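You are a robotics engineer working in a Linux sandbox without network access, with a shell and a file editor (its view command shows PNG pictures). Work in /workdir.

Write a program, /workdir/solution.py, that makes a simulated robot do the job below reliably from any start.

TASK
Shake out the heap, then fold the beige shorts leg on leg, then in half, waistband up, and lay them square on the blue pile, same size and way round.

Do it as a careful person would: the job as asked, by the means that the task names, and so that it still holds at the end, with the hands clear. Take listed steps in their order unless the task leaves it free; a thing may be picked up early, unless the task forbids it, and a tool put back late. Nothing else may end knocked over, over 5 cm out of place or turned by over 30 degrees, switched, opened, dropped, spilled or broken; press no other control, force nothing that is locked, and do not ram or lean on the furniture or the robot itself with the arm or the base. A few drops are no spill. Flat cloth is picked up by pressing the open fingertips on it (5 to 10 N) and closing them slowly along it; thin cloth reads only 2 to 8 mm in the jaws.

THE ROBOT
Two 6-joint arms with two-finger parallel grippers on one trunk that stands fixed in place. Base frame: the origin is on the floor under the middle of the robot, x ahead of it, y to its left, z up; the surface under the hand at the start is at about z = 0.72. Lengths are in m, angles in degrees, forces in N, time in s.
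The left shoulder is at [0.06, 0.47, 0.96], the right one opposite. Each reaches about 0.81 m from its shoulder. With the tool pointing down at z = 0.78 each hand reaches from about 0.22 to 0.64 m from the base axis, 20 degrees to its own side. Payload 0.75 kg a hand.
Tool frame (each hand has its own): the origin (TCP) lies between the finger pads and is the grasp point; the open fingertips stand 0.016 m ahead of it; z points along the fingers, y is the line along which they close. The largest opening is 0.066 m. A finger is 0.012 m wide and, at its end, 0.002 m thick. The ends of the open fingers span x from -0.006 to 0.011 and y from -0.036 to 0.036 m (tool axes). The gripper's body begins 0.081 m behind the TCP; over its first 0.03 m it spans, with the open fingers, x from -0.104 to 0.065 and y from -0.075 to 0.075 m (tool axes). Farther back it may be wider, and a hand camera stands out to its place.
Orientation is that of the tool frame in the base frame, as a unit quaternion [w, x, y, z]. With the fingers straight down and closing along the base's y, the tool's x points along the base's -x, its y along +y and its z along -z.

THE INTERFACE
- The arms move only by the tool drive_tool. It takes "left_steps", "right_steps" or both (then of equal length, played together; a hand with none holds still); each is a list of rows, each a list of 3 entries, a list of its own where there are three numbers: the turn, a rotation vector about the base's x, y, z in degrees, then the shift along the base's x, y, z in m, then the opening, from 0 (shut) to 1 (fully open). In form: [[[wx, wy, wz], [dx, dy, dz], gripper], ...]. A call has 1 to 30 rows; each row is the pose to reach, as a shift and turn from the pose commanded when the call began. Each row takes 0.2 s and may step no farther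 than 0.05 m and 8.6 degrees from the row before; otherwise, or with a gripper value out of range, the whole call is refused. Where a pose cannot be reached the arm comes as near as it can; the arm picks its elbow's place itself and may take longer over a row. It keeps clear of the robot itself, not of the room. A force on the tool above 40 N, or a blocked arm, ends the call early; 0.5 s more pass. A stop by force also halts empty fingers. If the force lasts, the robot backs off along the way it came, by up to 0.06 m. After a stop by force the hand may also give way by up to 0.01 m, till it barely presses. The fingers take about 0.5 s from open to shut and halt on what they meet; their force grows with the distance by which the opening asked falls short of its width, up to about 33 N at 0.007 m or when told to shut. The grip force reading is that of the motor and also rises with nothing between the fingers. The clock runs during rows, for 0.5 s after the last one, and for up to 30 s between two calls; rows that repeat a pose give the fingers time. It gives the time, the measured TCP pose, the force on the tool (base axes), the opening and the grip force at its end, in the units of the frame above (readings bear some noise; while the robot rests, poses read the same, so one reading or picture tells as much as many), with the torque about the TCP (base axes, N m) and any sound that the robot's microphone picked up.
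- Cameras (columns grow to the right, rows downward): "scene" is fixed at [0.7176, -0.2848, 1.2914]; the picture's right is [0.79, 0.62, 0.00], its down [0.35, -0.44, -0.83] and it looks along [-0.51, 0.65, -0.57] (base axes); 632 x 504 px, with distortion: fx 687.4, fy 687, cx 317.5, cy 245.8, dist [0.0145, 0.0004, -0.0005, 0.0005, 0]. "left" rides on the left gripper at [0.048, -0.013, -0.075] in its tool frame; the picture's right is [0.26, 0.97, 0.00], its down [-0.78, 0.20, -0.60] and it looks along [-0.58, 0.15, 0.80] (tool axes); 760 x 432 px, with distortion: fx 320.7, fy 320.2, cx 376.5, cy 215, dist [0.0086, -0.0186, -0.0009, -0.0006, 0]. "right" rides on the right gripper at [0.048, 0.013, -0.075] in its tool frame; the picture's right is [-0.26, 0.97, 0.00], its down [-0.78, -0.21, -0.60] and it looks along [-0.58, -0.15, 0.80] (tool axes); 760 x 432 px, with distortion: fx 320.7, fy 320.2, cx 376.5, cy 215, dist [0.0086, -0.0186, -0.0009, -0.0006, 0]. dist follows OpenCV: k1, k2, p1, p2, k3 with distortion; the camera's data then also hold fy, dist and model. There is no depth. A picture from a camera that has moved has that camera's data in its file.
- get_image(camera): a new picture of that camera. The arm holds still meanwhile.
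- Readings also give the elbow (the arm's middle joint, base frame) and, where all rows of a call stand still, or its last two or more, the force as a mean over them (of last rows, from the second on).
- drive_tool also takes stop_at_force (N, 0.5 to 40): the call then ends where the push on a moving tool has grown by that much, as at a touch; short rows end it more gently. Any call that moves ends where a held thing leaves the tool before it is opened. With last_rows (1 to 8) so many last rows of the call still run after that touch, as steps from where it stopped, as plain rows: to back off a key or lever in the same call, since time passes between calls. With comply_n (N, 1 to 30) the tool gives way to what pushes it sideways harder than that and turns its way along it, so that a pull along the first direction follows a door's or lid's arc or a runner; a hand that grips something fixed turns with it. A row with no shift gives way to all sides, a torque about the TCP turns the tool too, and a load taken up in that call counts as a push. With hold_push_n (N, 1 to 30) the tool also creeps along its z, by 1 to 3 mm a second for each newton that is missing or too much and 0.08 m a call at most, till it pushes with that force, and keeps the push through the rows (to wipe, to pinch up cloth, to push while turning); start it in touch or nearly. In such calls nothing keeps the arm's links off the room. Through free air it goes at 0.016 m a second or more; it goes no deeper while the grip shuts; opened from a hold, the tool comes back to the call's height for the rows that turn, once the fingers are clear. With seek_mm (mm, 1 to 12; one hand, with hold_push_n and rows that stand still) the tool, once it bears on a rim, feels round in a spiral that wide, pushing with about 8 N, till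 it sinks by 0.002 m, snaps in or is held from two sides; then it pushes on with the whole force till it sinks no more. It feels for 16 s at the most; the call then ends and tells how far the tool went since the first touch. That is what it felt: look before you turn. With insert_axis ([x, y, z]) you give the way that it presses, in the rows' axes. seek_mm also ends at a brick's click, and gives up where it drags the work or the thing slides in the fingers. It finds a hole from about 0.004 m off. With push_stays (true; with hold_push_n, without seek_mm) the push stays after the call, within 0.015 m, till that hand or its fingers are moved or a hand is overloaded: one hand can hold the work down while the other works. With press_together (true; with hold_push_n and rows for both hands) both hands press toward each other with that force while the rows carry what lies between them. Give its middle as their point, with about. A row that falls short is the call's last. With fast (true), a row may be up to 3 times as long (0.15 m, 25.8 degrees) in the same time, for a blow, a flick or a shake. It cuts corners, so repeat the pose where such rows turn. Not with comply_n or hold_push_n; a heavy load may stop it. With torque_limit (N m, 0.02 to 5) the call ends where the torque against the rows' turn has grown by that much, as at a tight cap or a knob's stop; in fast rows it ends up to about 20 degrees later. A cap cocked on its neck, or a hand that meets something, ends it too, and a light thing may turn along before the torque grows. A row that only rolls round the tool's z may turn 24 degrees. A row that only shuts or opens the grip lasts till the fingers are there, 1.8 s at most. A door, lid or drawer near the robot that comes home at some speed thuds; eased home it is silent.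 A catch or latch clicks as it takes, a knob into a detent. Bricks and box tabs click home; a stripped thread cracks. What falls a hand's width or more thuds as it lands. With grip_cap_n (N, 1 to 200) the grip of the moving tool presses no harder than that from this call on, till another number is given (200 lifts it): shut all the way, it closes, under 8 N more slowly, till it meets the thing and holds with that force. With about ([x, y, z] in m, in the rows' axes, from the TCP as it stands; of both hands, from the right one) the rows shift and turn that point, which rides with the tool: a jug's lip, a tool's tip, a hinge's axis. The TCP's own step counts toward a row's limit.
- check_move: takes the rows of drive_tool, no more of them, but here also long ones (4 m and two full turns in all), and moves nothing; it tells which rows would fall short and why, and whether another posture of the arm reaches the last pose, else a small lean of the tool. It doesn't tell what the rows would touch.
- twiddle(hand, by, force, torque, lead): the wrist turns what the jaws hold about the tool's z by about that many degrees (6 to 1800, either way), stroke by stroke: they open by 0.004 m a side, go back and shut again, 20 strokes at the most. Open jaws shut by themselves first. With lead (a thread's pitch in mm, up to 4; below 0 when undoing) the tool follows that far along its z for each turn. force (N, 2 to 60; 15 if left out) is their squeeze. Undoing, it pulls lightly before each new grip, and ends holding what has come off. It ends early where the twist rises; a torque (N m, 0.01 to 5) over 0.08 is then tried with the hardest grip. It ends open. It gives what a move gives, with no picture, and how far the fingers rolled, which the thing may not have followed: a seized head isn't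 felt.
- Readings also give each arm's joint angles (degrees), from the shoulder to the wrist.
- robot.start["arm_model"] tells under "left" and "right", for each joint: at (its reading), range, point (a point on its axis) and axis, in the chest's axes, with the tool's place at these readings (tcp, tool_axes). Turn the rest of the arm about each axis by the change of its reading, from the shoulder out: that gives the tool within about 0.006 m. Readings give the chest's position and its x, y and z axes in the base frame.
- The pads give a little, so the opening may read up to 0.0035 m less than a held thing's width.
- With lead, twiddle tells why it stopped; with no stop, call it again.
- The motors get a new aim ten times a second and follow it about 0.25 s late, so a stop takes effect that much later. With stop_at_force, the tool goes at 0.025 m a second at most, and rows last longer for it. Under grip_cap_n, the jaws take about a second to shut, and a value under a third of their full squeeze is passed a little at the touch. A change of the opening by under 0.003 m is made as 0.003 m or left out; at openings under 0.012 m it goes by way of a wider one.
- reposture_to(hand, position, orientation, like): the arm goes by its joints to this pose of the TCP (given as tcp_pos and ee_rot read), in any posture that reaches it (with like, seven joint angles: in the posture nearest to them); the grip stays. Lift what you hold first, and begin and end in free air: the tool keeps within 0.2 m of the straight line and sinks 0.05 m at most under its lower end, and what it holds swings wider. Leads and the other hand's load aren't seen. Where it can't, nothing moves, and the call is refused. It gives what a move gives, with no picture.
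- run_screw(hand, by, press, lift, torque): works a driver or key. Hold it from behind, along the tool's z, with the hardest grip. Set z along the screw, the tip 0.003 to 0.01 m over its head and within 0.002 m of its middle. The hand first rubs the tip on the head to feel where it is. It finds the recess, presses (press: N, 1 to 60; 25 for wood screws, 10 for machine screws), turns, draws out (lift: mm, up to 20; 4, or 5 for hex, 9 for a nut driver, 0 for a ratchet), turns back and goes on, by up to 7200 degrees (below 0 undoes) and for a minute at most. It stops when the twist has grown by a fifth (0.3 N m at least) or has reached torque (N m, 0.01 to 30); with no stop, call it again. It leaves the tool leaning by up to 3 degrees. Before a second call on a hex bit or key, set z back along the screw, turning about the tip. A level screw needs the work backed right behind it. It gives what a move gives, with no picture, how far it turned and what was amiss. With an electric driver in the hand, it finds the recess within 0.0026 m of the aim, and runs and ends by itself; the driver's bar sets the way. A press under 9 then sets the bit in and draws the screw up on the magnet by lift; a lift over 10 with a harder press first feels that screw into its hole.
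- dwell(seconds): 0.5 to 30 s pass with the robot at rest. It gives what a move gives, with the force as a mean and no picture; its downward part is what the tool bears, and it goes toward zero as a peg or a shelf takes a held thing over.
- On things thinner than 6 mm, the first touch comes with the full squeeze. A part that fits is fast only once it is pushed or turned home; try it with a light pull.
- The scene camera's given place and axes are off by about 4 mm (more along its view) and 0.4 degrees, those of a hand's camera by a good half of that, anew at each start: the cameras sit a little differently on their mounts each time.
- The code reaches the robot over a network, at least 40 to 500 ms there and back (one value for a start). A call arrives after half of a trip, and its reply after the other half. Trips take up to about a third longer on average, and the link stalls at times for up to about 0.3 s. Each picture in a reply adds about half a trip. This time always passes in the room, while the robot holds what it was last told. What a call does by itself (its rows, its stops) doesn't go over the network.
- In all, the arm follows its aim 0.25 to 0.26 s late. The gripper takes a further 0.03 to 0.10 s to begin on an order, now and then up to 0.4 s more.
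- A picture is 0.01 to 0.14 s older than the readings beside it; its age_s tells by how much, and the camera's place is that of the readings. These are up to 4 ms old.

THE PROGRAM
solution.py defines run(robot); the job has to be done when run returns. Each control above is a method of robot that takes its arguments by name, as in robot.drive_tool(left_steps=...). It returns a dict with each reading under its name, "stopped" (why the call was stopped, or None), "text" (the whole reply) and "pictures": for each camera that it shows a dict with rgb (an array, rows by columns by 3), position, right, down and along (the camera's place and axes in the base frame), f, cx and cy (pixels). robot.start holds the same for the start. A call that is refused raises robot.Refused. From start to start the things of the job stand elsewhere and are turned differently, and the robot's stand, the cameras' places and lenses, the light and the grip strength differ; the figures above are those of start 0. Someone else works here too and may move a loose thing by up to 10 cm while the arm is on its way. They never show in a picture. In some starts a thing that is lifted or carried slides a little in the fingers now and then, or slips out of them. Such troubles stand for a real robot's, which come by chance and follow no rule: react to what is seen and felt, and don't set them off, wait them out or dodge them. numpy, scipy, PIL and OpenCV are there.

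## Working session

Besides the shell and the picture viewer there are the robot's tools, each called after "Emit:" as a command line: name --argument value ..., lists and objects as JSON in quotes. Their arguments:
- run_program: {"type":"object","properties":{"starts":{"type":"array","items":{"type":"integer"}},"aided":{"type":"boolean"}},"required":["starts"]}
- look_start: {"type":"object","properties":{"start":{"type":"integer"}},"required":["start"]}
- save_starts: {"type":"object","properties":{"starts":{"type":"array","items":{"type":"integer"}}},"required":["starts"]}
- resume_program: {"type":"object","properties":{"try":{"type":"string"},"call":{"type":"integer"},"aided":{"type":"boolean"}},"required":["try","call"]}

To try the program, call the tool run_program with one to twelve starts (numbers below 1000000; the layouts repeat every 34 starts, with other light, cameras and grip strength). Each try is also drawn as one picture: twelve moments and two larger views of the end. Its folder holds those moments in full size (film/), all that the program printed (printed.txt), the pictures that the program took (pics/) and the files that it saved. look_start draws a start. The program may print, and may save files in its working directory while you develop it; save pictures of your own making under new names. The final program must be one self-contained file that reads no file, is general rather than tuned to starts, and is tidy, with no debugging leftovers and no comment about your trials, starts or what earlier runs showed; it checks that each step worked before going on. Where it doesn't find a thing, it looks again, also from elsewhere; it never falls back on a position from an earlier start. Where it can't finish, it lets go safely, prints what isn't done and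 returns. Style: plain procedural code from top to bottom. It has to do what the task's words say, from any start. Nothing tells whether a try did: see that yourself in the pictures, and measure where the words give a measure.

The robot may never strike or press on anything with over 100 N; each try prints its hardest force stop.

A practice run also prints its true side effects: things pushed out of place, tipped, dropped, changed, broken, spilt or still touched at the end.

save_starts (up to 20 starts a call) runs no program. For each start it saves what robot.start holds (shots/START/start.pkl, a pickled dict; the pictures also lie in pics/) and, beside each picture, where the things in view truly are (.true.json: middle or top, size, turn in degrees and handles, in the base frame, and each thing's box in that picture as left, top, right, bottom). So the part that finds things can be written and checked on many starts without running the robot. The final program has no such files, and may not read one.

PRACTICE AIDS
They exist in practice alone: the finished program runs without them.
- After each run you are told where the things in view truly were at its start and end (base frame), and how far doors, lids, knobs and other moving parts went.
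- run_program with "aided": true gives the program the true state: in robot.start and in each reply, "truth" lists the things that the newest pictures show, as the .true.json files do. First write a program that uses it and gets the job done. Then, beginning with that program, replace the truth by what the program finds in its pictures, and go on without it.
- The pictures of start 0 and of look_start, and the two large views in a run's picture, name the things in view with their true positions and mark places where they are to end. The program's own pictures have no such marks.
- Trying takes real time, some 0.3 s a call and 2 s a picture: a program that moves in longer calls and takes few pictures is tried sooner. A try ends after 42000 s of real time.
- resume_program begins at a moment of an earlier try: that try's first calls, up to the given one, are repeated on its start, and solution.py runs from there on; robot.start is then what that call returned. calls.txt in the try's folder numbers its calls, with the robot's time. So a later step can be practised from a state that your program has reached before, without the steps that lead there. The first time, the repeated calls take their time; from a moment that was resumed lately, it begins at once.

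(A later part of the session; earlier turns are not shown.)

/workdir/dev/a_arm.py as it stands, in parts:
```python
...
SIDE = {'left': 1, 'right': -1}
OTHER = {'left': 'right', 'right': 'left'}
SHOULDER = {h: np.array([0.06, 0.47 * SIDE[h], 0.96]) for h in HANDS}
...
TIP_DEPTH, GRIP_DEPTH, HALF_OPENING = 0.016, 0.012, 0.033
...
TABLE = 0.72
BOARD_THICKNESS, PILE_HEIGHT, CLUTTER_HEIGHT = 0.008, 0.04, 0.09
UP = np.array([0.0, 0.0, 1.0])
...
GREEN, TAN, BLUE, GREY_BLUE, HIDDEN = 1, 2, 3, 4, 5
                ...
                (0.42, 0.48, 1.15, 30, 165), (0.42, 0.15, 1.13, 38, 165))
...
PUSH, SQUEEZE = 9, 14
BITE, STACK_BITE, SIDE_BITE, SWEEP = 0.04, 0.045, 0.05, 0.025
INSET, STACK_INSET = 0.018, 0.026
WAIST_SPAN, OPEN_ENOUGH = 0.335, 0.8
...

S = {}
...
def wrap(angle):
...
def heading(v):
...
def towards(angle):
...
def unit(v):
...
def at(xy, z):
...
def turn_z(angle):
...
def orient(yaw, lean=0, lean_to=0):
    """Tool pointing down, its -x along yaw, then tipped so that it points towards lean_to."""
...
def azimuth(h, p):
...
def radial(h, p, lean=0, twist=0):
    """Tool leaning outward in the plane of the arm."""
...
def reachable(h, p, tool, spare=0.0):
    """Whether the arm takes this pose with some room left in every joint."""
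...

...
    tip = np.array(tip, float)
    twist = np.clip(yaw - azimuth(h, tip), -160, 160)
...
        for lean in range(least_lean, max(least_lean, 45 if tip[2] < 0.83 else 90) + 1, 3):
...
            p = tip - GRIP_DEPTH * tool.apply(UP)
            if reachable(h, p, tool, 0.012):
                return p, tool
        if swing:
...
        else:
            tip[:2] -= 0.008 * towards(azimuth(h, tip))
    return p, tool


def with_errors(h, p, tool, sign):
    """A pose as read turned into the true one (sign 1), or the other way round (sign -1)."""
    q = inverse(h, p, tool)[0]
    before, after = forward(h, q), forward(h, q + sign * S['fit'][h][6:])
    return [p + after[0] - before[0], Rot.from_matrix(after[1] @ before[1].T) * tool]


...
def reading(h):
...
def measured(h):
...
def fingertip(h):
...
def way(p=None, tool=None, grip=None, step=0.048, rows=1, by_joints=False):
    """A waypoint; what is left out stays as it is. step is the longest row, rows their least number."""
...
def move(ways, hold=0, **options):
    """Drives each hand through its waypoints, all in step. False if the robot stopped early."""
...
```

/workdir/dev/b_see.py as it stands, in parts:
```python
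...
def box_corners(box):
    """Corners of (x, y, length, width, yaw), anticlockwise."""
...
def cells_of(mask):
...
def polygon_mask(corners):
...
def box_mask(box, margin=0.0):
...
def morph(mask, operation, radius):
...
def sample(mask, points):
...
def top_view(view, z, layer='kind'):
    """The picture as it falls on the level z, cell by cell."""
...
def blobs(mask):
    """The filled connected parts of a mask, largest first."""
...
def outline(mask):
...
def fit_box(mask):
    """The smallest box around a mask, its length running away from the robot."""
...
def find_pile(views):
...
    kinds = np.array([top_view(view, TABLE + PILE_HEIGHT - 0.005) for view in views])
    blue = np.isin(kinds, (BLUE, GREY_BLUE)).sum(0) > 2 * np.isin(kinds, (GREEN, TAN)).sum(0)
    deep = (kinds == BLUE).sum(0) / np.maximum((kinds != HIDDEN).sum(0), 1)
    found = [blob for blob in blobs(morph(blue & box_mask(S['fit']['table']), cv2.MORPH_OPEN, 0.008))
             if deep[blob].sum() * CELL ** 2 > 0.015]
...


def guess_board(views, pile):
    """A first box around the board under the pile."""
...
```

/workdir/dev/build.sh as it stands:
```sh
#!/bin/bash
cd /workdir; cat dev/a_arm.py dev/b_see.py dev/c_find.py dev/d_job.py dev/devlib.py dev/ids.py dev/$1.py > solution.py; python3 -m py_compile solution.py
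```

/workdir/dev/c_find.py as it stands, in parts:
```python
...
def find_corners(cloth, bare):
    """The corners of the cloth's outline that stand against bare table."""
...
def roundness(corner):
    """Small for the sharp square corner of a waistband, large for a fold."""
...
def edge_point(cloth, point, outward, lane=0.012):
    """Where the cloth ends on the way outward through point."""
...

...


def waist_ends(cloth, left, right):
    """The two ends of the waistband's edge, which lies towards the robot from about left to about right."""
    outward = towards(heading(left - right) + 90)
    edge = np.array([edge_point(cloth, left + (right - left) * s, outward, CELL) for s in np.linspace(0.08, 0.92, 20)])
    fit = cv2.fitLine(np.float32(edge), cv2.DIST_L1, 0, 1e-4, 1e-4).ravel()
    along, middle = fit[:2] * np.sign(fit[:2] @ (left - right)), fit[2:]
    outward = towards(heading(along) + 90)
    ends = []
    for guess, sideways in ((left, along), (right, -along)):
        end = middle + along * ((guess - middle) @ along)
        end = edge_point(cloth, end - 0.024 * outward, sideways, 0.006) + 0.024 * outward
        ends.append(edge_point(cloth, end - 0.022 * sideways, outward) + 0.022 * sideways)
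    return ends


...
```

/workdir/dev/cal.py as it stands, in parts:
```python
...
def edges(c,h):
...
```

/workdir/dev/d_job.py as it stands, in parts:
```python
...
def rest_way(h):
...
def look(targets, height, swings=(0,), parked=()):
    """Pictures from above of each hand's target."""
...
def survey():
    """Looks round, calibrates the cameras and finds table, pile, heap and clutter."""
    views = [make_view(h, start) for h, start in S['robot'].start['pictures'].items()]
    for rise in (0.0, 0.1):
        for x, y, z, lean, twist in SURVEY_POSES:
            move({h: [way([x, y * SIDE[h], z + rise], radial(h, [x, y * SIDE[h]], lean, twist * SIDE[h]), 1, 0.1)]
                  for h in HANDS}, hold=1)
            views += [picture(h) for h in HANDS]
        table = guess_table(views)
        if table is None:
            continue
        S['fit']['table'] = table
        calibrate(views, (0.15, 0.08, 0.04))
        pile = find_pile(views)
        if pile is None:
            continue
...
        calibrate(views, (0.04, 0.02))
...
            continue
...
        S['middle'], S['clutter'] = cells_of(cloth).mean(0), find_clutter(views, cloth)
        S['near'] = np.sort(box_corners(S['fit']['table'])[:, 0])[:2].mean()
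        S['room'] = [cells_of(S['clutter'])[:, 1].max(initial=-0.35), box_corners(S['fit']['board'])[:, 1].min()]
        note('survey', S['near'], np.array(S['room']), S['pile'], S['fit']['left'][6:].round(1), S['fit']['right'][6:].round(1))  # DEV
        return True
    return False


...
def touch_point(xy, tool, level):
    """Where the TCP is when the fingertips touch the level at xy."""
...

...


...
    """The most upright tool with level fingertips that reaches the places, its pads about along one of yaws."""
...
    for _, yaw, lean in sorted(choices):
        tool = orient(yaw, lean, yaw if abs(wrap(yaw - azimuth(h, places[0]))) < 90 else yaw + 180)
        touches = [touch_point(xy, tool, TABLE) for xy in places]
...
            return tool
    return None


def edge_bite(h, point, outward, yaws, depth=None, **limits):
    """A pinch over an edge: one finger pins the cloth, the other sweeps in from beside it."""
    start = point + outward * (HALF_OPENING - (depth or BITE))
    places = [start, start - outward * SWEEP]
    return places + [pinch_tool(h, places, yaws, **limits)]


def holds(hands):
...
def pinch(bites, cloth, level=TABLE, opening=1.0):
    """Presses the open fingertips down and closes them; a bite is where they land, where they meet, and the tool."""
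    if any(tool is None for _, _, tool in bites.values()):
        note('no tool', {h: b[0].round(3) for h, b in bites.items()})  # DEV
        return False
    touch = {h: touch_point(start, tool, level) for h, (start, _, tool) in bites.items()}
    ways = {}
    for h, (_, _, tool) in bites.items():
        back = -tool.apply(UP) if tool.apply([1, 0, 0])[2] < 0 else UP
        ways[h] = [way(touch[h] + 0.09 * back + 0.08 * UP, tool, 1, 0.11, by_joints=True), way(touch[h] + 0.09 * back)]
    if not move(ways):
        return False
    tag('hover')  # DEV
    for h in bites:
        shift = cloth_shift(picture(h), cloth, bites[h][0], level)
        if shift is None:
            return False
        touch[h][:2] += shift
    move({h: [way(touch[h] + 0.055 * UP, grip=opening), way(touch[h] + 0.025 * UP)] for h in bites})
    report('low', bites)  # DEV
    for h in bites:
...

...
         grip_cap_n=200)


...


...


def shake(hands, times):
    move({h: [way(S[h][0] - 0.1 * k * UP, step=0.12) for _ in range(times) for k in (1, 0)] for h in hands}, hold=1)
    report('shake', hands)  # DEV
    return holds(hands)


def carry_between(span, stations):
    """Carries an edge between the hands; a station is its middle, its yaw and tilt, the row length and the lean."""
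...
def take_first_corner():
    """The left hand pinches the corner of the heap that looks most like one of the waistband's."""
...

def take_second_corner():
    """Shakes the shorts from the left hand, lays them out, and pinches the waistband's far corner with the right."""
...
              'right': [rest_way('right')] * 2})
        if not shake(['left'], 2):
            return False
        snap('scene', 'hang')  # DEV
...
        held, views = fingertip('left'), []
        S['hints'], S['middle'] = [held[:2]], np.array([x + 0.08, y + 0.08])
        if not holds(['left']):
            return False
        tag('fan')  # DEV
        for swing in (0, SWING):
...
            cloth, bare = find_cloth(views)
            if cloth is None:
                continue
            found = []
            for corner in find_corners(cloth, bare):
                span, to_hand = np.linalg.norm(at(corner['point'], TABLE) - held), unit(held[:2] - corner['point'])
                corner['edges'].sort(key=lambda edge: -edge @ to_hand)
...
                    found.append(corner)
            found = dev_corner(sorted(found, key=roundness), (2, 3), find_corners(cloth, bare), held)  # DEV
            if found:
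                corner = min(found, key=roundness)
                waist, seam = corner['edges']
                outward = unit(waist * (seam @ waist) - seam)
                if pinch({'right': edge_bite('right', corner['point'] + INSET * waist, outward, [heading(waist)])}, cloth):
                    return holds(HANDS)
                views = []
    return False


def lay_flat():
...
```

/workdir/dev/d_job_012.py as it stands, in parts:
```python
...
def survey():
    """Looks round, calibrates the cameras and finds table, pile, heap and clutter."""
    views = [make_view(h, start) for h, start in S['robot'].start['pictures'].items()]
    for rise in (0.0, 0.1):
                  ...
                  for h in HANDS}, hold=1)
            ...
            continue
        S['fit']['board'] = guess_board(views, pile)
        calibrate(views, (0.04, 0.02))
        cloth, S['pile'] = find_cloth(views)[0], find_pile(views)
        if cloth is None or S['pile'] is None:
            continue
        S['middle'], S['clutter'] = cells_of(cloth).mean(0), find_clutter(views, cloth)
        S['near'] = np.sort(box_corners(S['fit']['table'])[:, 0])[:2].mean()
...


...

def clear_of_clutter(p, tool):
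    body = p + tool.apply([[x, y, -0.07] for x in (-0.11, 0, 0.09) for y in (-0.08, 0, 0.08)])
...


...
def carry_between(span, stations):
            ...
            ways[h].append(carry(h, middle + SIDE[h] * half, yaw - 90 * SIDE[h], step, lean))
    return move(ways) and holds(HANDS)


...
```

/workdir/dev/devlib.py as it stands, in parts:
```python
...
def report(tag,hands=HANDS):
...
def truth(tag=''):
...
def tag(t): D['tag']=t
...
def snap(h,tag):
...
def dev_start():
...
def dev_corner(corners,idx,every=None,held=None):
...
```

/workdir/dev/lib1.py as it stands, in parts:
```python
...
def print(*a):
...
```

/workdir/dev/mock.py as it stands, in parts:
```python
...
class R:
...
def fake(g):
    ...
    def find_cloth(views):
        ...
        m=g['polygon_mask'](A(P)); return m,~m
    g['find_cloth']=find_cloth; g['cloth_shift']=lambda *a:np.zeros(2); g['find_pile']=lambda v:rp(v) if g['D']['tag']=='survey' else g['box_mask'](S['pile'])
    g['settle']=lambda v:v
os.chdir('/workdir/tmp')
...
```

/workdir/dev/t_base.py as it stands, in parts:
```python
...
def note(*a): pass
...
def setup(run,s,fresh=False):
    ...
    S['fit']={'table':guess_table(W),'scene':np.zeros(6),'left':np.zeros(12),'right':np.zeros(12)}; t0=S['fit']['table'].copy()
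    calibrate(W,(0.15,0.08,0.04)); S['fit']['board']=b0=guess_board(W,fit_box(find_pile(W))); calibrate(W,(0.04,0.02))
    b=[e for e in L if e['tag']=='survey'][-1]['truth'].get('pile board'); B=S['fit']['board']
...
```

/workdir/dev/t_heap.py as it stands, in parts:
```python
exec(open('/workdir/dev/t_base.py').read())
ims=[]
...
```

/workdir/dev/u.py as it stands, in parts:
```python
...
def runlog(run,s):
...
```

```bash
cd /workdir; cp dev/d_job.py dev/d_job_012.py; python3 - <<'E'
import re
a=open('dev/a_arm.py').read()
old=a[a.index('def reach_pose'):a.index('def with_errors')]
new='''def reach_pose(h, tip, yaw, least_lean=0, swing=0):
    """Pose with the fingertips at tip and the least lean; swing and then tip give way if no lean reaches it."""
    tip = np.array(tip, float)
    twist = np.clip(yaw - azimuth(h, tip), -160, 160)
    if tip[0] < NEAREST and tip[2] < 0.88 and least_lean == 0:
        tool = orient(azimuth(h, tip) + twist, min(45, (NEAREST - tip[0]) / 0.0013), 180)
        return tip - GRIP_DEPTH * tool.apply(UP), tool
    for _ in range(70):
        for lean in range(least_lean, max(least_lean, 45 if tip[2] < 0.83 else 90) + 1, 3):
            tool = turn_z(swing) * radial(h, tip, lean, twist)
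            p = tip - GRIP_DEPTH * tool.apply(UP)
            if reachable(h, p, tool, 0.012):
                return p, tool
        if swing:
            swing -= np.clip(swing, -8, 8)
        else:
            tip[:2] -= 0.008 * towards(azimuth(h, tip))
    return p, tool


'''
a=a.replace(old,new).replace("SWING, NEAREST = 40, 0.245","SWING, NEAREST, FARTHEST = 40, 0.255, 0.73")
a=a.replace("FAN_YAWS = (-150, -120, -180)","FAN_HEADINGS = (-85, -120, -45)")
a=a.replace("TILT, SPLAY, LANE, TRAIL, LIFT = 10, 0.04, 0.0, 0.18, 0.12","TILT, SPLAY, TRAIL, LIFT, STEER = 15, 0.0, 0.18, 0.06, 0")
open('dev/a_arm.py','w').write(a)

b=open('dev/b_see.py').read()
b=b.replace('"""The box around the top of the blue pile, or None."""','"""Where the top of the blue pile is, or None."""').replace("return fit_box(max(found, key=lambda blob: deep[blob].mean())) if found else None","return max(found, key=lambda blob: deep[blob].mean(), default=None)")
open('dev/b_see.py','w').write(b)
t=open('dev/t_base.py').read().replace("guess_board(W,find_pile(W))","guess_board(W,fit_box(find_pile(W)))"); open('dev/t_base.py','w').write(t)

c=open('dev/c_find.py').read()
c=c.replace('''def waist_ends(''','''def tip_of(mask, angle):
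    """The point of a mask that lies farthest towards angle."""
    line = outline(mask)
    reach = line @ towards(angle)
    return line[reach > reach.max() - 0.003].mean(0)


def waist_ends(''')
open('dev/c_find.py','w').write(c)

d=open('dev/d_job.py').read()
def sub(start,end,new):
    global d
    i=d.index(start); j=d.index(end,i) if end else len(d); d=d[:i]+new+d[j:]
d=d.replace("S['fit']['board'] = guess_board(views, pile)","S['fit']['board'] = guess_board(views, fit_box(pile))")
d=d.replace("""        cloth, S['pile'] = find_cloth(views)[0], find_pile(views)
        if cloth is None or S['pile'] is None:
            continue
""","""        cloth, pile = find_cloth(views)[0], find_pile(views)
        if cloth is None or pile is None:
            continue
        S['pile'] = fit_box(pile)
""")
sub('def clear_of_clutter','def edge_bite','''def has_room(p, tool):
    """Whether the gripper's body keeps off the clutter and off the robot's own stand."""
    body = p + tool.apply([[x, y, -0.07] for x in (0, -0.11, 0.09) for y in (0, -0.08, 0.08)])
    return body[0, 0] > NEAREST and not (sample(S['clutter'], body) & (body[:, 2] < TABLE + CLUTTER_HEIGHT)).any()


def pinch_tool(h, places, yaws, leeway=30, leans=range(-36, 46, 4)):
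    """The most upright tool with level fingertips that reaches the places, its pads about along one of yaws."""
    choices = [(abs(off) * 20 / max(leeway, 1) + abs(lean) + 25 * rank, yaw + off, lean)
               for rank, yaw in enumerate(yaws) for off in range(-leeway, leeway + 1, 10) for lean in leans]
    for _, yaw, lean in sorted(choices):
        tool = orient(yaw, lean, yaw if abs(wrap(yaw - azimuth(h, places[0]))) < 90 else yaw + 180)
        touches = [touch_point(xy, tool, TABLE) for xy in places]
        if all(reachable(h, p - 0.01 * UP, tool, 0.012) and has_room(p, tool) for p in touches):
            return tool
    return None


''')
sub('def release','def shake(','''def release(hands, away=np.zeros(2)):
    """Opens the fingers, and on leaving wipes what stood up between them down towards away."""
    move({h: [way(S[h][0] + at(0.012 * away, 0.002), grip=0.55), way(rows=2), way(S[h][0] + at(0.042 * away, 0.01), rows=2),
              way(S[h][0] + at(0.05 * away, 0.05)), way(S[h][0] + at(0.04 * away, 0.13), grip=1)] for h in hands},
         grip_cap_n=200)


def carry(h, tip, yaw, step=0.048, lean=0, swing=0):
    return way(*reach_pose(h, tip, yaw, lean, swing), step=step)


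def dangle(tip, lean_to, step, lean=45):
    """Waypoint for the left hand; what hangs from it turns with the way that it leans."""
    return carry('left', tip, azimuth('left', tip) - 60, step, lean, lean_to - azimuth('left', tip))


''')
d=d.replace("    return move(ways) and holds(HANDS)\n","    move(ways)\n    return holds(HANDS)\n")
sub('def take_second_corner',None,'''def take_second_corner():
    """Shakes the shorts from the left hand, lays them out, and pinches the waistband's far corner with the right."""
    x, y = max(0.32, S['near'] + 0.14), np.clip(S['room'][0] + 0.23, 0.03, 0.16)
    for lean_to in FAN_HEADINGS:
        top = max(lean_to, -90)
        move({'left': [way(S['left'][0] + 0.1 * UP), dangle([0.32, y + 0.2, 1.41], top, 0.09)],
              'right': [rest_way('right')] * 2})
        if not shake(['left'], 2):
            return False
        snap('scene', 'hang')  # DEV
        move({'left': [dangle([x - 0.02, y + 0.26, 1.37], top, 0.07), dangle([x, y + 0.14, 1.22], lean_to, 0.06),
                       dangle([x, y, 1.07], lean_to, 0.06), dangle([x + 0.02, y, 1.0], lean_to, 0.04),
                       dangle([x + 0.09, y + 0.13, 0.93], lean_to, 0.05, 30), carry('left', [x + 0.13, y + 0.23, 0.82], -120, 0.05, 15)]})
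        held, views = fingertip('left'), []
        S['hints'], S['middle'] = [held[:2]], np.array([x + 0.08, y + 0.08])
        if not holds(['left']):
            return False
        tag('fan')  # DEV
        for swing in (0, SWING):
            views += look({'right': [x + 0.07, min(y - 0.09, 0.02)]}, 0.4, [swing])
            cloth, bare = find_cloth(views)
            if cloth is None:
                continue
            found = []
            for corner in find_corners(cloth, bare):
                span, to_hand = np.linalg.norm(at(corner['point'], TABLE) - held), unit(held[:2] - corner['point'])
                corner['edges'].sort(key=lambda edge: -edge @ to_hand)
                if 0.305 < span < 0.358 and corner['edges'][0] @ to_hand > 0.55 and roundness(corner) < 4.5:
                    found.append(corner)
            found = dev_corner(sorted(found, key=roundness), (2, 3), find_corners(cloth, bare), held)  # DEV
            if found:
                corner = min(found, key=roundness)
                waist, seam = max(corner['edges'], corner['edges'][::-1], key=lambda edges: edges[0] @ (to_hand_of(held, corner)))
                outward = unit(waist * (seam @ waist) - seam)
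                if pinch({'right': edge_bite('right', corner['point'] + INSET * waist, outward, [heading(waist)])}, cloth):
                    return holds(HANDS)
                views = []
    return False


def lay_flat():
    """Shakes the shorts by their waistband and flings them out; gives the waistband's ends and how open they lie."""
    x, y = max(0.315, S['near'] + 0.08), np.clip(S['room'][0] + 0.28, 0.04, 0.2)
    far = min(0.62, SHOULDER['right'][0] + np.sqrt(FARTHEST ** 2 - (y - WAIST_SPAN / 2 - SHOULDER['right'][1]) ** 2))
    if not (carry_between(WAIST_SPAN - 0.03, [([0.36, y, 1.0], 0, 0, 0.06, 21)])
            and carry_between(WAIST_SPAN, [([far - FLING, y, 1.29], 0, 0, 0.08, 42)]) and shake(HANDS, 3)):
        return None
    snap('scene', 'spread')  # DEV
    laid = carry_between(WAIST_SPAN, [([far, y, 1.21], 0, 0, 0.125, 63), ([far + 0.01, y, 1.0], 0, 0, 0.11, 54),
                                      ([far - 0.04, y, 0.92], 0, 0, 0.05, 42), ([0.43, y, 0.81], 0, 0, 0.048, 21),
                                      ([x + 0.03, y, 0.765], 0, 0, 0.04, 0), ([x, y, TABLE + 0.012], 0, 0, 0.03, 0)])
    S['hints'], S['middle'] = [fingertip(h)[:2] + [-0.03, 0.018 * SIDE[h]] for h in HANDS], np.array([x + 0.1, y])
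    if not laid:
        return None
    release(HANDS, np.array([-0.9, 0.0]))
    tag('flat')  # DEV
    cloth, bare = find_cloth(look({'left': [x + 0.12, y + 0.16], 'right': [x + 0.12, y - 0.16]}, 0.52))
    if cloth is None:
        return None
    left, right = S['hints'] = waist_ends(cloth, *S['hints'])
    across, down = unit(left - right), towards(heading(left - right) - 90)
    shape = [(0.0, 0.18), (0.2, 0.24), (0.4, 0.24), (0.4, -0.24), (0.2, -0.24), (0.0, -0.18)]
    covered = 1 - bare[polygon_mask([(left + right) / 2 + a * down + b * across for a, b in shape])].mean()
    note('flat', left, right, float(covered)); truth('flat')  # DEV
    return cloth, left, right, covered


def waist_bites(left, right, insets, **limits):
    across = unit(left - right)
    outward = towards(heading(across) + 90)
    return {h: edge_bite(h, end - SIDE[h] * across * insets[h], outward, [heading(-SIDE[h] * across)], **limits)
            for h, end in zip(HANDS, (left, right)) if h in insets}


def put_down():
    """Lays whatever the hands still hold on the middle of the table, and lets go."""
    x, y = max(0.36, S['near'] + 0.17), np.clip(S['room'][0] + 0.2, 0.0, 0.12)
    if holds(HANDS):
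        span = np.linalg.norm(fingertip('left') - fingertip('right'))
        carry_between(span, [([x + 0.1, y + 0.05, 1.1], 0, 0, 0.07, 45), ([x - 0.03, y + 0.05, TABLE + 0.03], 0, 0, 0.05, 33)])
    else:
        for h in HANDS:
            if holds([h]):
                tips = [x, y + 0.1 * SIDE[h], 1.15], [x, y - 0.1 * SIDE[h], 0.95], [x + 0.02, y + 0.05 * SIDE[h], TABLE + 0.06]
                move({h: [carry(h, tip, -90 * SIDE[h], 0.07) for tip in tips], OTHER[h]: [rest_way(OTHER[h])] * 3})
    held = [h for h in HANDS if holds([h])]
    if held:
        S['hints'], S['middle'] = [fingertip(h)[:2] for h in held], np.array([x + 0.04, y + 0.05])
        release(held)


def shake_out():
    """From the heap to shorts that lie open with their waistband towards the robot."""
    if not (take_first_corner() and take_second_corner()):
        return None
    for attempt in range(3):
        flat = lay_flat()
        if flat is None:
            return None
        cloth, left, right, covered = flat
        if covered > OPEN_ENOUGH and WAIST_SPAN < np.linalg.norm(left - right) < WAIST_SPAN + 0.055:
            return cloth, left, right
        if attempt == 2 or covered < 0.6 or not pinch(waist_bites(left, right, {h: INSET for h in HANDS}), cloth):
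            return None


def fold_legs(cloth, left, right):
    """Lays the waistband's left end on its right one and lifts it doubled, so that leg falls on leg."""
    across, down = unit(left - right), towards(heading(left - right) - 90)
    if not pinch({'left': edge_bite('left', left - INSET * across, -down, [heading(across)])}, cloth):
        return None
    centre, radius = (left + right) / 2, np.linalg.norm(left - right) / 2 - INSET
    arc = [(centre + across * radius * towards(a)[0] + down * (BITE + 0.02 * towards(a)[1]), 0.85 * radius * towards(a)[1], a)
           for a in range(30, 181, 30)]
    move({'left': [carry('left', at(xy, TABLE + 0.018 + rise), heading(across) - a, 0.045) for xy, rise, a in arc]})
    S['hints'] = [right]
    if not holds(['left']):
        return None
    release(['left'], -down)
    for attempt in range(3):
        tag('leg')  # DEV
        cloth, _ = find_cloth(look({'left': (centre + right) / 2 + 0.04 * down}, 0.36, parked=['right']))
        truth('leg')  # DEV
        if cloth is None:
            continue
        ends = [edge_point(cloth, end + 0.03 * down, side * across, 0.006) - 0.03 * down for end, side in ((centre, 1), (right, -1))]
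        insets = {'left': INSET, 'right': STACK_INSET + np.clip((right - ends[1]) @ across, 0, 0.015)}
        note('leg', ends[0], ends[1], insets)  # DEV
        if pinch(waist_bites(*ends, insets, depth=STACK_BITE, leeway=0, leans=range(28, 46, 4)), cloth):
            span = np.linalg.norm(fingertip('left') - fingertip('right'))
            if not dev_stack(): continue  # DEV
            return span
    return None


def fold_half(span):
    """Lets the doubled legs down on the table, hung askew so that they spread, and lays the waistband over them."""
    x = max(0.275, S['near'] + 0.06)
    y = min(np.clip(S['room'][0] + 0.16, -0.04, 0.07), S['room'][1] - 0.2) + span / 2
    skew = np.tan(np.radians(TILT))
    if not (carry_between(span, [([0.36, y, 0.95], 0, 0, 0.06, 33), ([x + 0.14, y - 0.39 * skew - SPLAY, 1.3], -TILT, TILT, 0.08, 51)])
            and shake(HANDS, 3)):
        return False
    snap('scene', 'half')  # DEV
    if not carry_between(span, [([x + 0.17, y - 0.39 * skew - SPLAY, 1.22], -TILT, TILT, 0.04, 45),
                                ([x + 0.06, y - 0.33 * skew - SPLAY, 1.14], -TILT, TILT, 0.03, 42),
                                ([x - 0.075, y - 0.15 * skew - SPLAY, 1.0], -TILT, TILT, 0.035, 36),
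                                ([x - 0.05, y - 0.18 * skew, 0.935], -TILT, TILT, 0.035, 36)]):
        return False
    snap('scene', 'z')  # DEV
    if not carry_between(span, [([x + 0.06, y - 0.06 * skew, 0.92], 0, TILT / 3, 0.035, 33), ([x + 0.17, y, 0.84], 0, 0, 0.035, 33),
                                ([x + 0.233, y, TABLE + 0.025], 0, 0, 0.03, 33)]):
        return False
    report('folded')  # DEV
    S['hints'], S['middle'] = [fingertip('right')[:2] + [0.04, -0.02]], np.array([x + 0.13, y - 0.04])
    release(HANDS, np.array([1.0, 0.0]))
    return True


def see_folded():
    tag('folded')  # DEV
    cloth, _ = find_cloth(look({'left': S['middle']}, 0.52, (0, SWING), ['right']))
    note('folded', fit_box(cloth)); truth('folded')  # DEV
    return cloth


def see_pile():
    tag('pile')  # DEV
    views = look({'left': S['pile'][:2]}, 0.56, (SWING, 0), ['right'])
    pile = find_pile(views)
    note('pile', fit_box(pile), TR.get('folded blue shorts'))  # DEV
    return pile


def draw_onto_pile(cloth, pile):
    """Draws the folded shorts up onto the pile by the corner where both folds meet."""
    tip = tip_of(cloth, 135)
    corner = np.array([edge_point(cloth, tip - [0, 0.05], towards(180))[0], edge_point(cloth, tip + [0.05, 0], towards(90))[1]])
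    if not pinch({'left': dev_bite(cloth, tip, corner)}, cloth):
        return False
    start, yaw = fingertip('left')[:2], heading(S['left'][1].apply([-1, 0, 0]))
    yaw = azimuth('left', start) + wrap(yaw - azimuth('left', start))
    ahead = heading(start - cells_of(cloth).mean(0))
    last = ahead + pile[4] + STEER
    end = box_corners(pile)[1] + turn_z(pile[4]).apply(at(start - corner, 0))[:2]
    tails = [start - TRAIL * towards(ahead), end - TRAIL * towards(last)]
    length = np.linalg.norm(tails[1] - tails[0])
    track = CubicHermiteSpline([0, length], tails, [1.3 * towards(ahead), 1.3 * towards(last)])
    ways, over = [], box_mask(pile, 0.06)
    for s in np.linspace(0, length, 19)[1:]:
        xy = track(s) + TRAIL * unit(track(s, 1))
        ways.append(carry('left', at(xy, TABLE + (LIFT if sample(over, xy) else 0.035)), yaw + heading(track(s, 1)) - ahead, 0.04))
    note('draw', corner, start, end, ahead)  # DEV
    dev_watch(ways)  # DEV
    move({'left': ways + [carry('left', at(end, TABLE + PILE_HEIGHT + 0.014), yaw + last - ahead)]})
    report('placed', ['left'])  # DEV
    release(['left'], towards(D['out'] + pile[4]))
    return True


def run(robot):
    S.update(robot=robot, reply=robot.start, hints=[], fit={'scene': np.zeros(6), 'left': np.zeros(12), 'right': np.zeros(12)})
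    S['sent'] = {h: reading(h) for h in HANDS}
    for h in HANDS:
        S[h] = measured(h) + [1.0]
    dev_start()  # DEV
    if not survey():
        print('Not done: the table, the pile or the heap was not found.')
        return
    for _ in range(2):
        flat = shake_out()
        span = flat and fold_legs(*flat)
        if span and fold_half(span):
            pile = see_pile()
            if draw_onto_pile(see_folded(), fit_box(pile)):
                dev_end(pile)  # DEV
            return
        if S['reply']['time_s'] > 85: return  # DEV
        put_down()
''')
d=d.replace("waist, seam = max(corner['edges'], corner['edges'][::-1], key=lambda edges: edges[0] @ (to_hand_of(held, corner)))","waist, seam = corner['edges']")
open('dev/d_job.py','w').write(d)
E
cat > dev/e10.py <<'E'
STARTS=[0,1,6,8,12,14,10,21,3,5,17,27]
def variant(v): return dict(TILT=(9,15,21)[v%3],SPLAY=(0.0,0.025)[v//3%2],FLING=(0.3,0.22)[v//2%2],GRAB=('diag','side','edge','fold')[v%4],LIFT=(0.06,0.06,0.09)[v//4],STEER=(0,12,6)[v//4])
def dev_stack():
    move({h:[way(S[h][0]+0.04*UP,rows=2)] for h in HANDS}); t=snap('right','stack')
    if not t or min(t['own_corners'][2][2],t['own_corners'][3][2])>0.75: return True
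    note('STACK FAILED'); move({h:[way(S[h][0]-[-0.005,0,0.07],rows=3)] for h in HANDS}); release(HANDS,towards(180)); return False
def dev_bite(cloth,tip,corner):
    D['out']={'diag':135,'side':135,'edge':90,'fold':180}[GRAB]; out=towards(D['out'])
    if GRAB=='diag': return edge_bite('left',tip,out,[45],0.042)
    if GRAB=='side':
        p=tip-0.022*out; return [p,p,pinch_tool('left',[p],[-45])]
    if GRAB=='edge': return edge_bite('left',edge_point(cloth,corner+[0.055,0],out),out,[0],0.045)
    if GRAB=='fold': return edge_bite('left',edge_point(cloth,corner-[0,0.04],out),out,[90,-90],0.042)
def dev_watch(ways):
    n=len(ways)//3
    for k in range(2):
        move({'left':ways[:n]}); del ways[:n]; snap('scene','carry')
def dev_look(name):
    tag(name); views=look({'left':S['pile'][:2]},0.56,(SWING,0),['right']); truth('end'); tag('x'); return views
def dev_end(pile):
    box=fit_box(pile)
    for k,angle in enumerate((-135,45)):
        views=dev_look('end' if k==0 else 'check')
        kinds=np.array([top_view(v,TABLE+PILE_HEIGHT+0.008) for v in views])
        found=blobs(morph((kinds==TAN).any(0)&~np.isin(kinds,(BLUE,GREY_BLUE,GREEN)).any(0)&morph(pile,cv2.MORPH_DILATE,0.004),cv2.MORPH_OPEN,0.006))
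        if not found: return
        cloth=found[0]; a=angle+box[4]; have,want=tip_of(cloth,a),tip_of(pile,a); note('fix',angle,have,want)
        if np.linalg.norm(have-want)<0.02: continue
        yaws=sorted([wrap(a+90),wrap(a-90)],key=abs)
        if pinch({'left':edge_bite('left',have,towards(a),yaws,0.04)},cloth|~morph(pile,cv2.MORPH_DILATE,0.004)&box_mask(S['fit']['board']),TABLE+PILE_HEIGHT):
            p=S['left'][0]-0.032*UP
            move({'left':[way(p),way(p+at(want-have,0),step=0.02)]},hold=1); release(['left'],towards(a))
    dev_look('check')
    tool=orient(box[4]); p=touch_point(box[:2]+turn_z(box[4]).apply([-0.03,0.03,0])[:2],tool,TABLE+PILE_HEIGHT+0.01)
    move({'left':[way(p+0.12*UP,tool,1,0.11,by_joints=True),way(p+0.02*UP)]})
    move({'left':[way(p,rows=2)]},hold=3,hold_push_n=4,insert_axis=[0,0,-1]); report('slide0',['left'])
    move({'left':[way(p+[0.04,0,0],turn_z(20)*tool,rows=6)]},hold_push_n=4,insert_axis=[0,0,-1]); report('slide1',['left'])
    move({'left':[way(S['left'][0]+0.12*UP)]}); dev_look('check')
E
dev/build.sh e10; python3 - <<'E'
s=open('/workdir/dev/mock.py').read()
s=s.replace("else S['pile']\n","else g['box_mask'](S['pile'])\n")
open('/workdir/dev/mock.py','w').write(s)
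E
python3 dev/mock.py 0 1 6 8 12 14 10 21 3 5 17 27 2>&1 | grep -v compute
```

```text
0 t 109.1 hover unreach right [0.543 0.045 0.77 ] [ 47.08691794  68.91781231  36.2175352   -1.45074728  39.80653469
 -42.02461879]
0 time 145 x
1 t 111.3 hover unreach right [0.531 0.058 0.765] [ 47.49734932  70.01569247  35.06021528   4.09018049  39.68705021
 -42.89698759]
1 time 146 x
6 t 109.5 hover unreach right [0.505 0.076 0.755] [ 51.50416627  68.71500456  40.26300282  -4.23195377  34.42176377
 -43.78656043]
6 time 145 x
8 time 146 x
12 time 146 x
14 t 111.5 hover unreach right [0.527 0.038 0.752] [ 47.66745052  68.92561835  38.11981526  -1.42420608  42.33976962
 -42.83830124]
14 time 146 x
10 time 146 x
21 t 107.5 hover unreach right [0.51  0.066 0.746] [ 50.60172603  69.29914588  40.35568769  -3.82931188  34.96318205
 -43.03313672]
21 time 145 x
3 time 146 x
5 time 148 x
17 time 149 x
27 time 148 x
```

Emit:
run_program --starts '[0,1,6,8,12,14,10,21,3,5,17,27]' --aided true

```text
start 0: the program ran to its end; ended at 90 s after 67 calls; force stops 0; side effects: none; picture: runs/014_start0/film.png
truly, at the start (base frame, m): beige shorts middle [0.449, 0.131, 0.753], its own corners (two of the hem, then the upper outer ends) [[0.403, 0.141, 0.721], [0.412, 0.012, 0.721], [0.517, 0.013, 0.726], [0.542, 0.161, 0.722]], the middle of its top edge [0.469, 0.055, 0.721], 18% lying open; folded blue shorts middle [0.417, 0.541, 0.752], turned -74.0 degrees; folded blue shorts middle [0.42, 0.548, 0.736], turned -77.0 degrees; pile board middle [0.419, 0.547, 0.724], turned -76.0 degrees; work basket middle [0.552, -0.249, 0.765], turned -9.0 degrees
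truly, at the end (base frame, m): beige shorts middle [0.349, 0.138, 0.742], its own corners (two of the hem, then the upper outer ends) [[0.334, 0.271, 0.736], [0.354, 0.231, 0.721], [0.451, 0.133, 0.721], [0.385, 0.132, 0.765]], the middle of its top edge [0.433, 0.045, 0.744], 25% lying open; work basket middle [0.552, -0.249, 0.765], turned -9.0 degrees

start 1: the program ran to its end; ended at 94 s after 67 calls; force stops 0; side effects: none; picture: runs/014_start1/film.png
truly, at the start (base frame, m): beige shorts middle [0.411, 0.089, 0.753], its own corners (two of the hem, then the upper outer ends) [[0.457, 0.079, 0.721], [0.448, 0.209, 0.721], [0.343, 0.207, 0.726], [0.318, 0.059, 0.722]], the middle of its top edge [0.391, 0.165, 0.721], 18% lying open; folded blue shorts middle [0.401, 0.532, 0.752], turned -90.0 degrees; work basket middle [0.597, -0.237, 0.765], turned -16.0 degrees; folded blue shorts middle [0.407, 0.538, 0.736], turned -93.0 degrees; pile board middle [0.405, 0.537, 0.724], turned -92.0 degrees
truly, at the end (base frame, m): beige shorts middle [0.309, 0.141, 0.74], its own corners (two of the hem, then the upper outer ends) [[0.376, 0.258, 0.728], [0.32, 0.274, 0.721], [0.398, 0.143, 0.721], [0.381, 0.138, 0.747]], the middle of its top edge [0.391, 0.036, 0.721], 24% lying open

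start 6: the program ran to its end; ended at 100 s after 49 calls; force stops 0; side effects: shorts is still touched; picture: runs/014_start6/film.png
truly, at the start (base frame, m): beige shorts middle [0.411, 0.189, 0.753], its own corners (two of the hem, then the upper outer ends) [[0.457, 0.179, 0.721], [0.448, 0.309, 0.721], [0.343, 0.307, 0.726], [0.318, 0.159, 0.722]], the middle of its top edge [0.391, 0.265, 0.721], 18% lying open; work basket middle [0.573, -0.131, 0.765], turned -9.0 degrees; folded blue shorts middle [0.401, 0.631, 0.752], turned -74.0 degrees; pile board middle [0.403, 0.637, 0.724], turned -75.0 degrees; folded blue shorts middle [0.404, 0.638, 0.736], turned -76.0 degrees
truly, at the end (base frame, m): beige shorts middle [0.339, 0.25, 0.752], its own corners (two of the hem, then the upper outer ends) [[0.344, 0.301, 0.737], [0.339, 0.33, 0.721], [0.42, 0.189, 0.731], [0.438, 0.39, 0.817]], the middle of its top edge [0.419, 0.234, 0.744], 21% lying open; folded blue shorts middle [0.401, 0.631, 0.752], turned -74.0 degrees; pile board middle [0.403, 0.637, 0.724], turned -75.0 degrees; folded blue shorts middle [0.404, 0.638, 0.736], turned -76.0 degrees; work basket middle [0.573, -0.131, 0.765], turned -9.0 degrees

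start 8: the program ran to its end; ended at 92 s after 67 calls; force stops 0; side effects: none; picture: runs/014_start8/film.png
truly, at the start (base frame, m): beige shorts middle [0.449, 0.081, 0.753], its own corners (two of the hem, then the upper outer ends) [[0.403, 0.091, 0.721], [0.412, -0.039, 0.721], [0.517, -0.037, 0.726], [0.542, 0.111, 0.722]], the middle of its top edge [0.469, 0.005, 0.721], 18% lying open; folded blue shorts middle [0.391, 0.533, 0.752], turned -85.0 degrees; folded blue shorts middle [0.396, 0.54, 0.736], turned -88.0 degrees; pile board middle [0.394, 0.539, 0.724], turned -87.0 degrees; work basket middle [0.58, -0.293, 0.765], turned 5.0 degrees
truly, at the end (base frame, m): beige shorts middle [0.336, 0.078, 0.738], its own corners (two of the hem, then the upper outer ends) [[0.419, 0.19, 0.721], [0.238, 0.327, 0.722], [0.422, -0.016, 0.721], [0.403, 0.064, 0.749]], the middle of its top edge [0.455, -0.031, 0.725], 34% lying open; work basket middle [0.58, -0.293, 0.765], turned 5.0 degrees

start 12: the program ran to its end; ended at 93 s after 67 calls; force stops 0; side effects: none; picture: runs/014_start12/film.png
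truly, at the start (base frame, m): beige shorts middle [0.449, 0.031, 0.753], its own corners (two of the hem, then the upper outer ends) [[0.403, 0.041, 0.721], [0.412, -0.088, 0.721], [0.517, -0.087, 0.726], [0.542, 0.061, 0.722]], the middle of its top edge [0.469, -0.045, 0.721], 18% lying open; folded blue shorts middle [0.403, 0.417, 0.752], turned -100.0 degrees; work basket middle [0.649, -0.315, 0.765], turned -17.0 degrees; folded blue shorts middle [0.41, 0.422, 0.736], turned -103.0 degrees; pile board middle [0.408, 0.421, 0.724], turned -101.0 degrees
truly, at the end (base frame, m): beige shorts middle [0.333, 0.067, 0.742], its own corners (two of the hem, then the upper outer ends) [[0.347, 0.198, 0.745], [0.361, 0.182, 0.721], [0.425, 0.048, 0.722], [0.383, 0.064, 0.763]], the middle of its top edge [0.414, -0.028, 0.723], 23% lying open

start 14: the program ran to its end; ended at 96 s after 67 calls; force stops 0; side effects: none; picture: runs/014_start14/film.png
truly, at the start (base frame, m): beige shorts middle [0.461, 0.089, 0.753], its own corners (two of the hem, then the upper outer ends) [[0.507, 0.079, 0.721], [0.498, 0.209, 0.721], [0.393, 0.207, 0.726], [0.368, 0.059, 0.722]], the middle of its top edge [0.441, 0.165, 0.721], 18% lying open; folded blue shorts middle [0.412, 0.513, 0.752], turned -83.0 degrees; folded blue shorts middle [0.416, 0.519, 0.736], turned -86.0 degrees; pile board middle [0.415, 0.518, 0.724], turned -84.0 degrees
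truly, at the end (base frame, m): beige shorts middle [0.346, 0.143, 0.741], its own corners (two of the hem, then the upper outer ends) [[0.413, 0.203, 0.721], [0.313, 0.247, 0.721], [0.385, 0.082, 0.721], [0.389, 0.106, 0.758]], the middle of its top edge [0.443, 0.048, 0.722], 29% lying open

start 10: the program ran to its end; ended at 97 s after 67 calls; force stops 0; side effects: none; picture: runs/014_start10/film.png
truly, at the start (base frame, m): beige shorts middle [0.461, 0.039, 0.753], its own corners (two of the hem, then the upper outer ends) [[0.507, 0.029, 0.721], [0.498, 0.159, 0.721], [0.393, 0.157, 0.726], [0.368, 0.009, 0.722]], the middle of its top edge [0.441, 0.115, 0.721], 18% lying open; work basket middle [0.59, -0.285, 0.765], turned -9.0 degrees; folded blue shorts middle [0.421, 0.46, 0.752], turned -89.0 degrees
truly, at the end (base frame, m): beige shorts middle [0.323, 0.097, 0.744], its own corners (two of the hem, then the upper outer ends) [[0.369, 0.189, 0.735], [0.384, 0.214, 0.721], [0.414, 0.086, 0.726], [0.393, 0.07, 0.742]], the middle of its top edge [0.397, 0.022, 0.722], 23% lying open; work basket middle [0.59, -0.285, 0.765], turned -9.0 degrees

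start 21: the program ran to its end; ended at 91 s after 49 calls; force stops 0; side effects: shorts is still touched; picture: runs/014_start21/film.png
truly, at the start (base frame, m): beige shorts middle [0.399, 0.181, 0.753], its own corners (two of the hem, then the upper outer ends) [[0.353, 0.191, 0.721], [0.362, 0.062, 0.721], [0.467, 0.063, 0.726], [0.492, 0.211, 0.722]], the middle of its top edge [0.419, 0.105, 0.721], 18% lying open; work basket middle [0.529, -0.188, 0.765], turned 8.0 degrees; folded blue shorts middle [0.408, 0.644, 0.752], turned -92.0 degrees; folded blue shorts middle [0.414, 0.649, 0.736], turned -95.0 degrees; pile board middle [0.412, 0.649, 0.724], turned -94.0 degrees
truly, at the end (base frame, m): beige shorts middle [0.357, 0.232, 0.752], its own corners (two of the hem, then the upper outer ends) [[0.351, 0.287, 0.737], [0.363, 0.297, 0.721], [0.428, 0.153, 0.731], [0.45, 0.382, 0.818]], the middle of its top edge [0.428, 0.218, 0.75], 19% lying open; folded blue shorts middle [0.408, 0.644, 0.752], turned -92.0 degrees; pile board middle [0.412, 0.649, 0.724], turned -94.0 degrees; folded blue shorts middle [0.414, 0.649, 0.736], turned -95.0 degrees; work basket middle [0.529, -0.188, 0.765], turned 8.0 degrees

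start 3: the program ran to its end; ended at 96 s after 67 calls; force stops 0; side effects: none; picture: runs/014_start3/film.png
truly, at the start (base frame, m): beige shorts middle [0.449, -0.019, 0.753], its own corners (two of the hem, then the upper outer ends) [[0.403, -0.009, 0.721], [0.412, -0.139, 0.721], [0.517, -0.137, 0.726], [0.542, 0.011, 0.722]], the middle of its top edge [0.469, -0.095, 0.721], 18% lying open; work basket middle [0.638, -0.421, 0.765], turned -3.0 degrees; folded blue shorts middle [0.458, 0.425, 0.752], turned -75.0 degrees
truly, at the end (base frame, m): beige shorts middle [0.324, 0.046, 0.743], its own corners (two of the hem, then the upper outer ends) [[0.376, 0.141, 0.724], [0.323, 0.158, 0.721], [0.402, 0.002, 0.721], [0.387, 0.041, 0.76]], the middle of its top edge [0.388, -0.077, 0.722], 23% lying open

start 5: the program ran to its end; ended at 99 s after 67 calls; force stops 0; side effects: none; picture: runs/014_start5/film.png
truly, at the start (base frame, m): beige shorts middle [0.449, -0.019, 0.753], its own corners (two of the hem, then the upper outer ends) [[0.403, -0.009, 0.721], [0.412, -0.139, 0.721], [0.517, -0.137, 0.726], [0.542, 0.011, 0.722]], the middle of its top edge [0.469, -0.095, 0.721], 18% lying open; folded blue shorts middle [0.441, 0.371, 0.752], turned -110.0 degrees; pile board middle [0.447, 0.375, 0.724], turned -111.0 degrees; folded blue shorts middle [0.449, 0.375, 0.736], turned -112.0 degrees
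truly, at the end (base frame, m): beige shorts middle [0.341, 0.047, 0.742], its own corners (two of the hem, then the upper outer ends) [[0.397, 0.16, 0.722], [0.342, 0.136, 0.721], [0.4, 0.0, 0.724], [0.393, 0.03, 0.753]], the middle of its top edge [0.422, -0.063, 0.721], 25% lying open; work basket middle [0.616, -0.398, 0.765], turned -3.0 degrees

start 17: the program ran to its end; ended at 105 s after 67 calls; force stops 0; side effects: none; picture: runs/014_start17/film.png
truly, at the start (base frame, m): beige shorts middle [0.461, -0.061, 0.753], its own corners (two of the hem, then the upper outer ends) [[0.507, -0.071, 0.721], [0.498, 0.059, 0.721], [0.393, 0.057, 0.726], [0.368, -0.091, 0.722]], the middle of its top edge [0.441, 0.015, 0.721], 18% lying open; folded blue shorts middle [0.387, 0.389, 0.752], turned -101.0 degrees; folded blue shorts middle [0.393, 0.394, 0.736], turned -103.0 degrees; pile board middle [0.392, 0.394, 0.724], turned -102.0 degrees
truly, at the end (base frame, m): beige shorts middle [0.38, 0.037, 0.741], its own corners (two of the hem, then the upper outer ends) [[0.294, 0.143, 0.744], [0.422, 0.197, 0.721], [0.466, 0.094, 0.742], [0.371, 0.04, 0.752]], the middle of its top edge [0.41, 0.026, 0.763], 28% lying open

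start 27: the program ran to its end; ended at 92 s after 67 calls; force stops 0; side effects: none; picture: runs/014_start27/film.png
truly, at the start (base frame, m): beige shorts middle [0.411, 0.039, 0.753], its own corners (two of the hem, then the upper outer ends) [[0.457, 0.029, 0.721], [0.448, 0.159, 0.721], [0.343, 0.157, 0.726], [0.318, 0.009, 0.722]], the middle of its top edge [0.391, 0.115, 0.721], 18% lying open; work basket middle [0.56, -0.316, 0.765], turned 7.0 degrees
truly, at the end (base frame, m): beige shorts middle [0.335, 0.073, 0.741], its own corners (two of the hem, then the upper outer ends) [[0.397, 0.137, 0.722], [0.3, 0.191, 0.721], [0.387, 0.003, 0.722], [0.399, 0.07, 0.746]], the middle of its top edge [0.38, -0.071, 0.721], 26% lying open; work basket middle [0.56, -0.316, 0.765], turned 7.0 degrees
```

```bash
cd /workdir; cat > dev/t_x.py <<'E'
from t_base import *
run=int(sys.argv[1])
for s in [0,1,6,8,12,14,10,21,3,5,17,27]:
    L=runlog(run,s); last=None; out=''
    for e in L:
        t=e['truth'].get('beige shorts')
        if e['tag'] in('hang','fan') and t and e['tag']!=last:
            p=np.array(e['reply']['left_tcp_pos']); q=e['reply']['left_ee_rot']; R=Rot.from_quat(np.roll(q,-1)); z=R.apply(UP); C=np.array(t['own_corners'])-p-0.015*z
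            if e['tag']=='hang': out+=' || to%4.0f W2 r%.2f a%4.0f H1 a%4.0f'%(heading(z),np.hypot(*C[2,:2]),heading(C[2]),heading(C[0]))
            else: out+=' > r%.2f z%.2f'%(np.hypot(*C[2,:2]),C[2,2])
        last=e['tag']
    print('%2d'%s,out)
E
cd dev; python3 t_x.py 14;  python3 t_top.py 14 0,1,6,8,12,14,10,21,3,5,17,27 fan .2,.25 6 320
```

```text
 0  || to -84 W2 r0.13 a -20 H1 a  54 > r0.26 z-0.09 || to -89 W2 r0.10 a -59 H1 a  38 > r0.12 z-0.24 || to -45 W2 r0.10 a  -8 H1 a  87 > r0.21 z-0.10
 1  || to -86 W2 r0.11 a  21 H1 a  95 > r0.13 z-0.08 || to -91 W2 r0.09 a  -3 H1 a  68 > r0.07 z-0.23 || to -45 W2 r0.10 a -31 H1 a  34 > r0.21 z-0.09
 6  || to -85 W2 r0.11 a  44 H1 a 144 > r0.14 z-0.09 || to -82 W2 r0.09 a  -2 H1 a  68 > r0.07 z-0.23 || to -43 W2 r0.09 a -22 H1 a  58 > r0.20 z-0.08
 8  || to -83 W2 r0.13 a -26 H1 a  38 > r0.30 z-0.06 || to -88 W2 r0.11 a -14 H1 a  19 > r0.30 z-0.06 || to -41 W2 r0.09 a  55 H1 a 119 > r0.31 z-0.06
12  || to -81 W2 r0.10 a -32 H1 a  65 > r0.27 z-0.09 || to -87 W2 r0.09 a -46 H1 a  53 > r0.29 z-0.07 || to -40 W2 r0.09 a -11 H1 a  75 > r0.23 z-0.09
14  || to -87 W2 r0.09 a-108 H1 a -28 > r0.28 z-0.09 || to -84 W2 r0.11 a-111 H1 a -61 > r0.14 z-0.25 || to -48 W2 r0.09 a -57 H1 a  -3 > r0.27 z-0.09
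10  || to -84 W2 r0.10 a  21 H1 a  89 > r0.14 z-0.09 || to -89 W2 r0.08 a  11 H1 a  67 > r0.18 z-0.09 || to -46 W2 r0.08 a -50 H1 a   6 > r0.22 z-0.09
21  || to -77 W2 r0.11 a -49 H1 a  49 > r0.29 z-0.09 || to -74 W2 r0.10 a -58 H1 a  29 > r0.09 z-0.25 || to -47 W2 r0.09 a -30 H1 a  49 > r0.23 z-0.09
 3  || to -83 W2 r0.10 a -97 H1 a  54 > r0.30 z-0.06 || to -89 W2 r0.10 a -80 H1 a  12 > r0.30 z-0.05 || to -41 W2 r0.10 a -48 H1 a  27 > r0.27 z-0.09
 5  || to -83 W2 r0.10 a-100 H1 a  31 > r0.28 z-0.09 || to -88 W2 r0.09 a -88 H1 a  -2 > r0.29 z-0.08 || to -43 W2 r0.09 a -44 H1 a  35 > r0.27 z-0.08
17  || to -86 W2 r0.09 a   2 H1 a 129 > r0.16 z-0.08 || to -91 W2 r0.09 a -12 H1 a 112 > r0.20 z-0.07 || to -47 W2 r0.09 a  27 H1 a 161 > r0.14 z-0.07
27  || to -86 W2 r0.12 a  42 H1 a 131 > r0.14 z-0.10 || to -91 W2 r0.11 a -13 H1 a  49 > r0.20 z-0.09 || to -48 W2 r0.11 a -67 H1 a  -9 > r0.29 z-0.08
```

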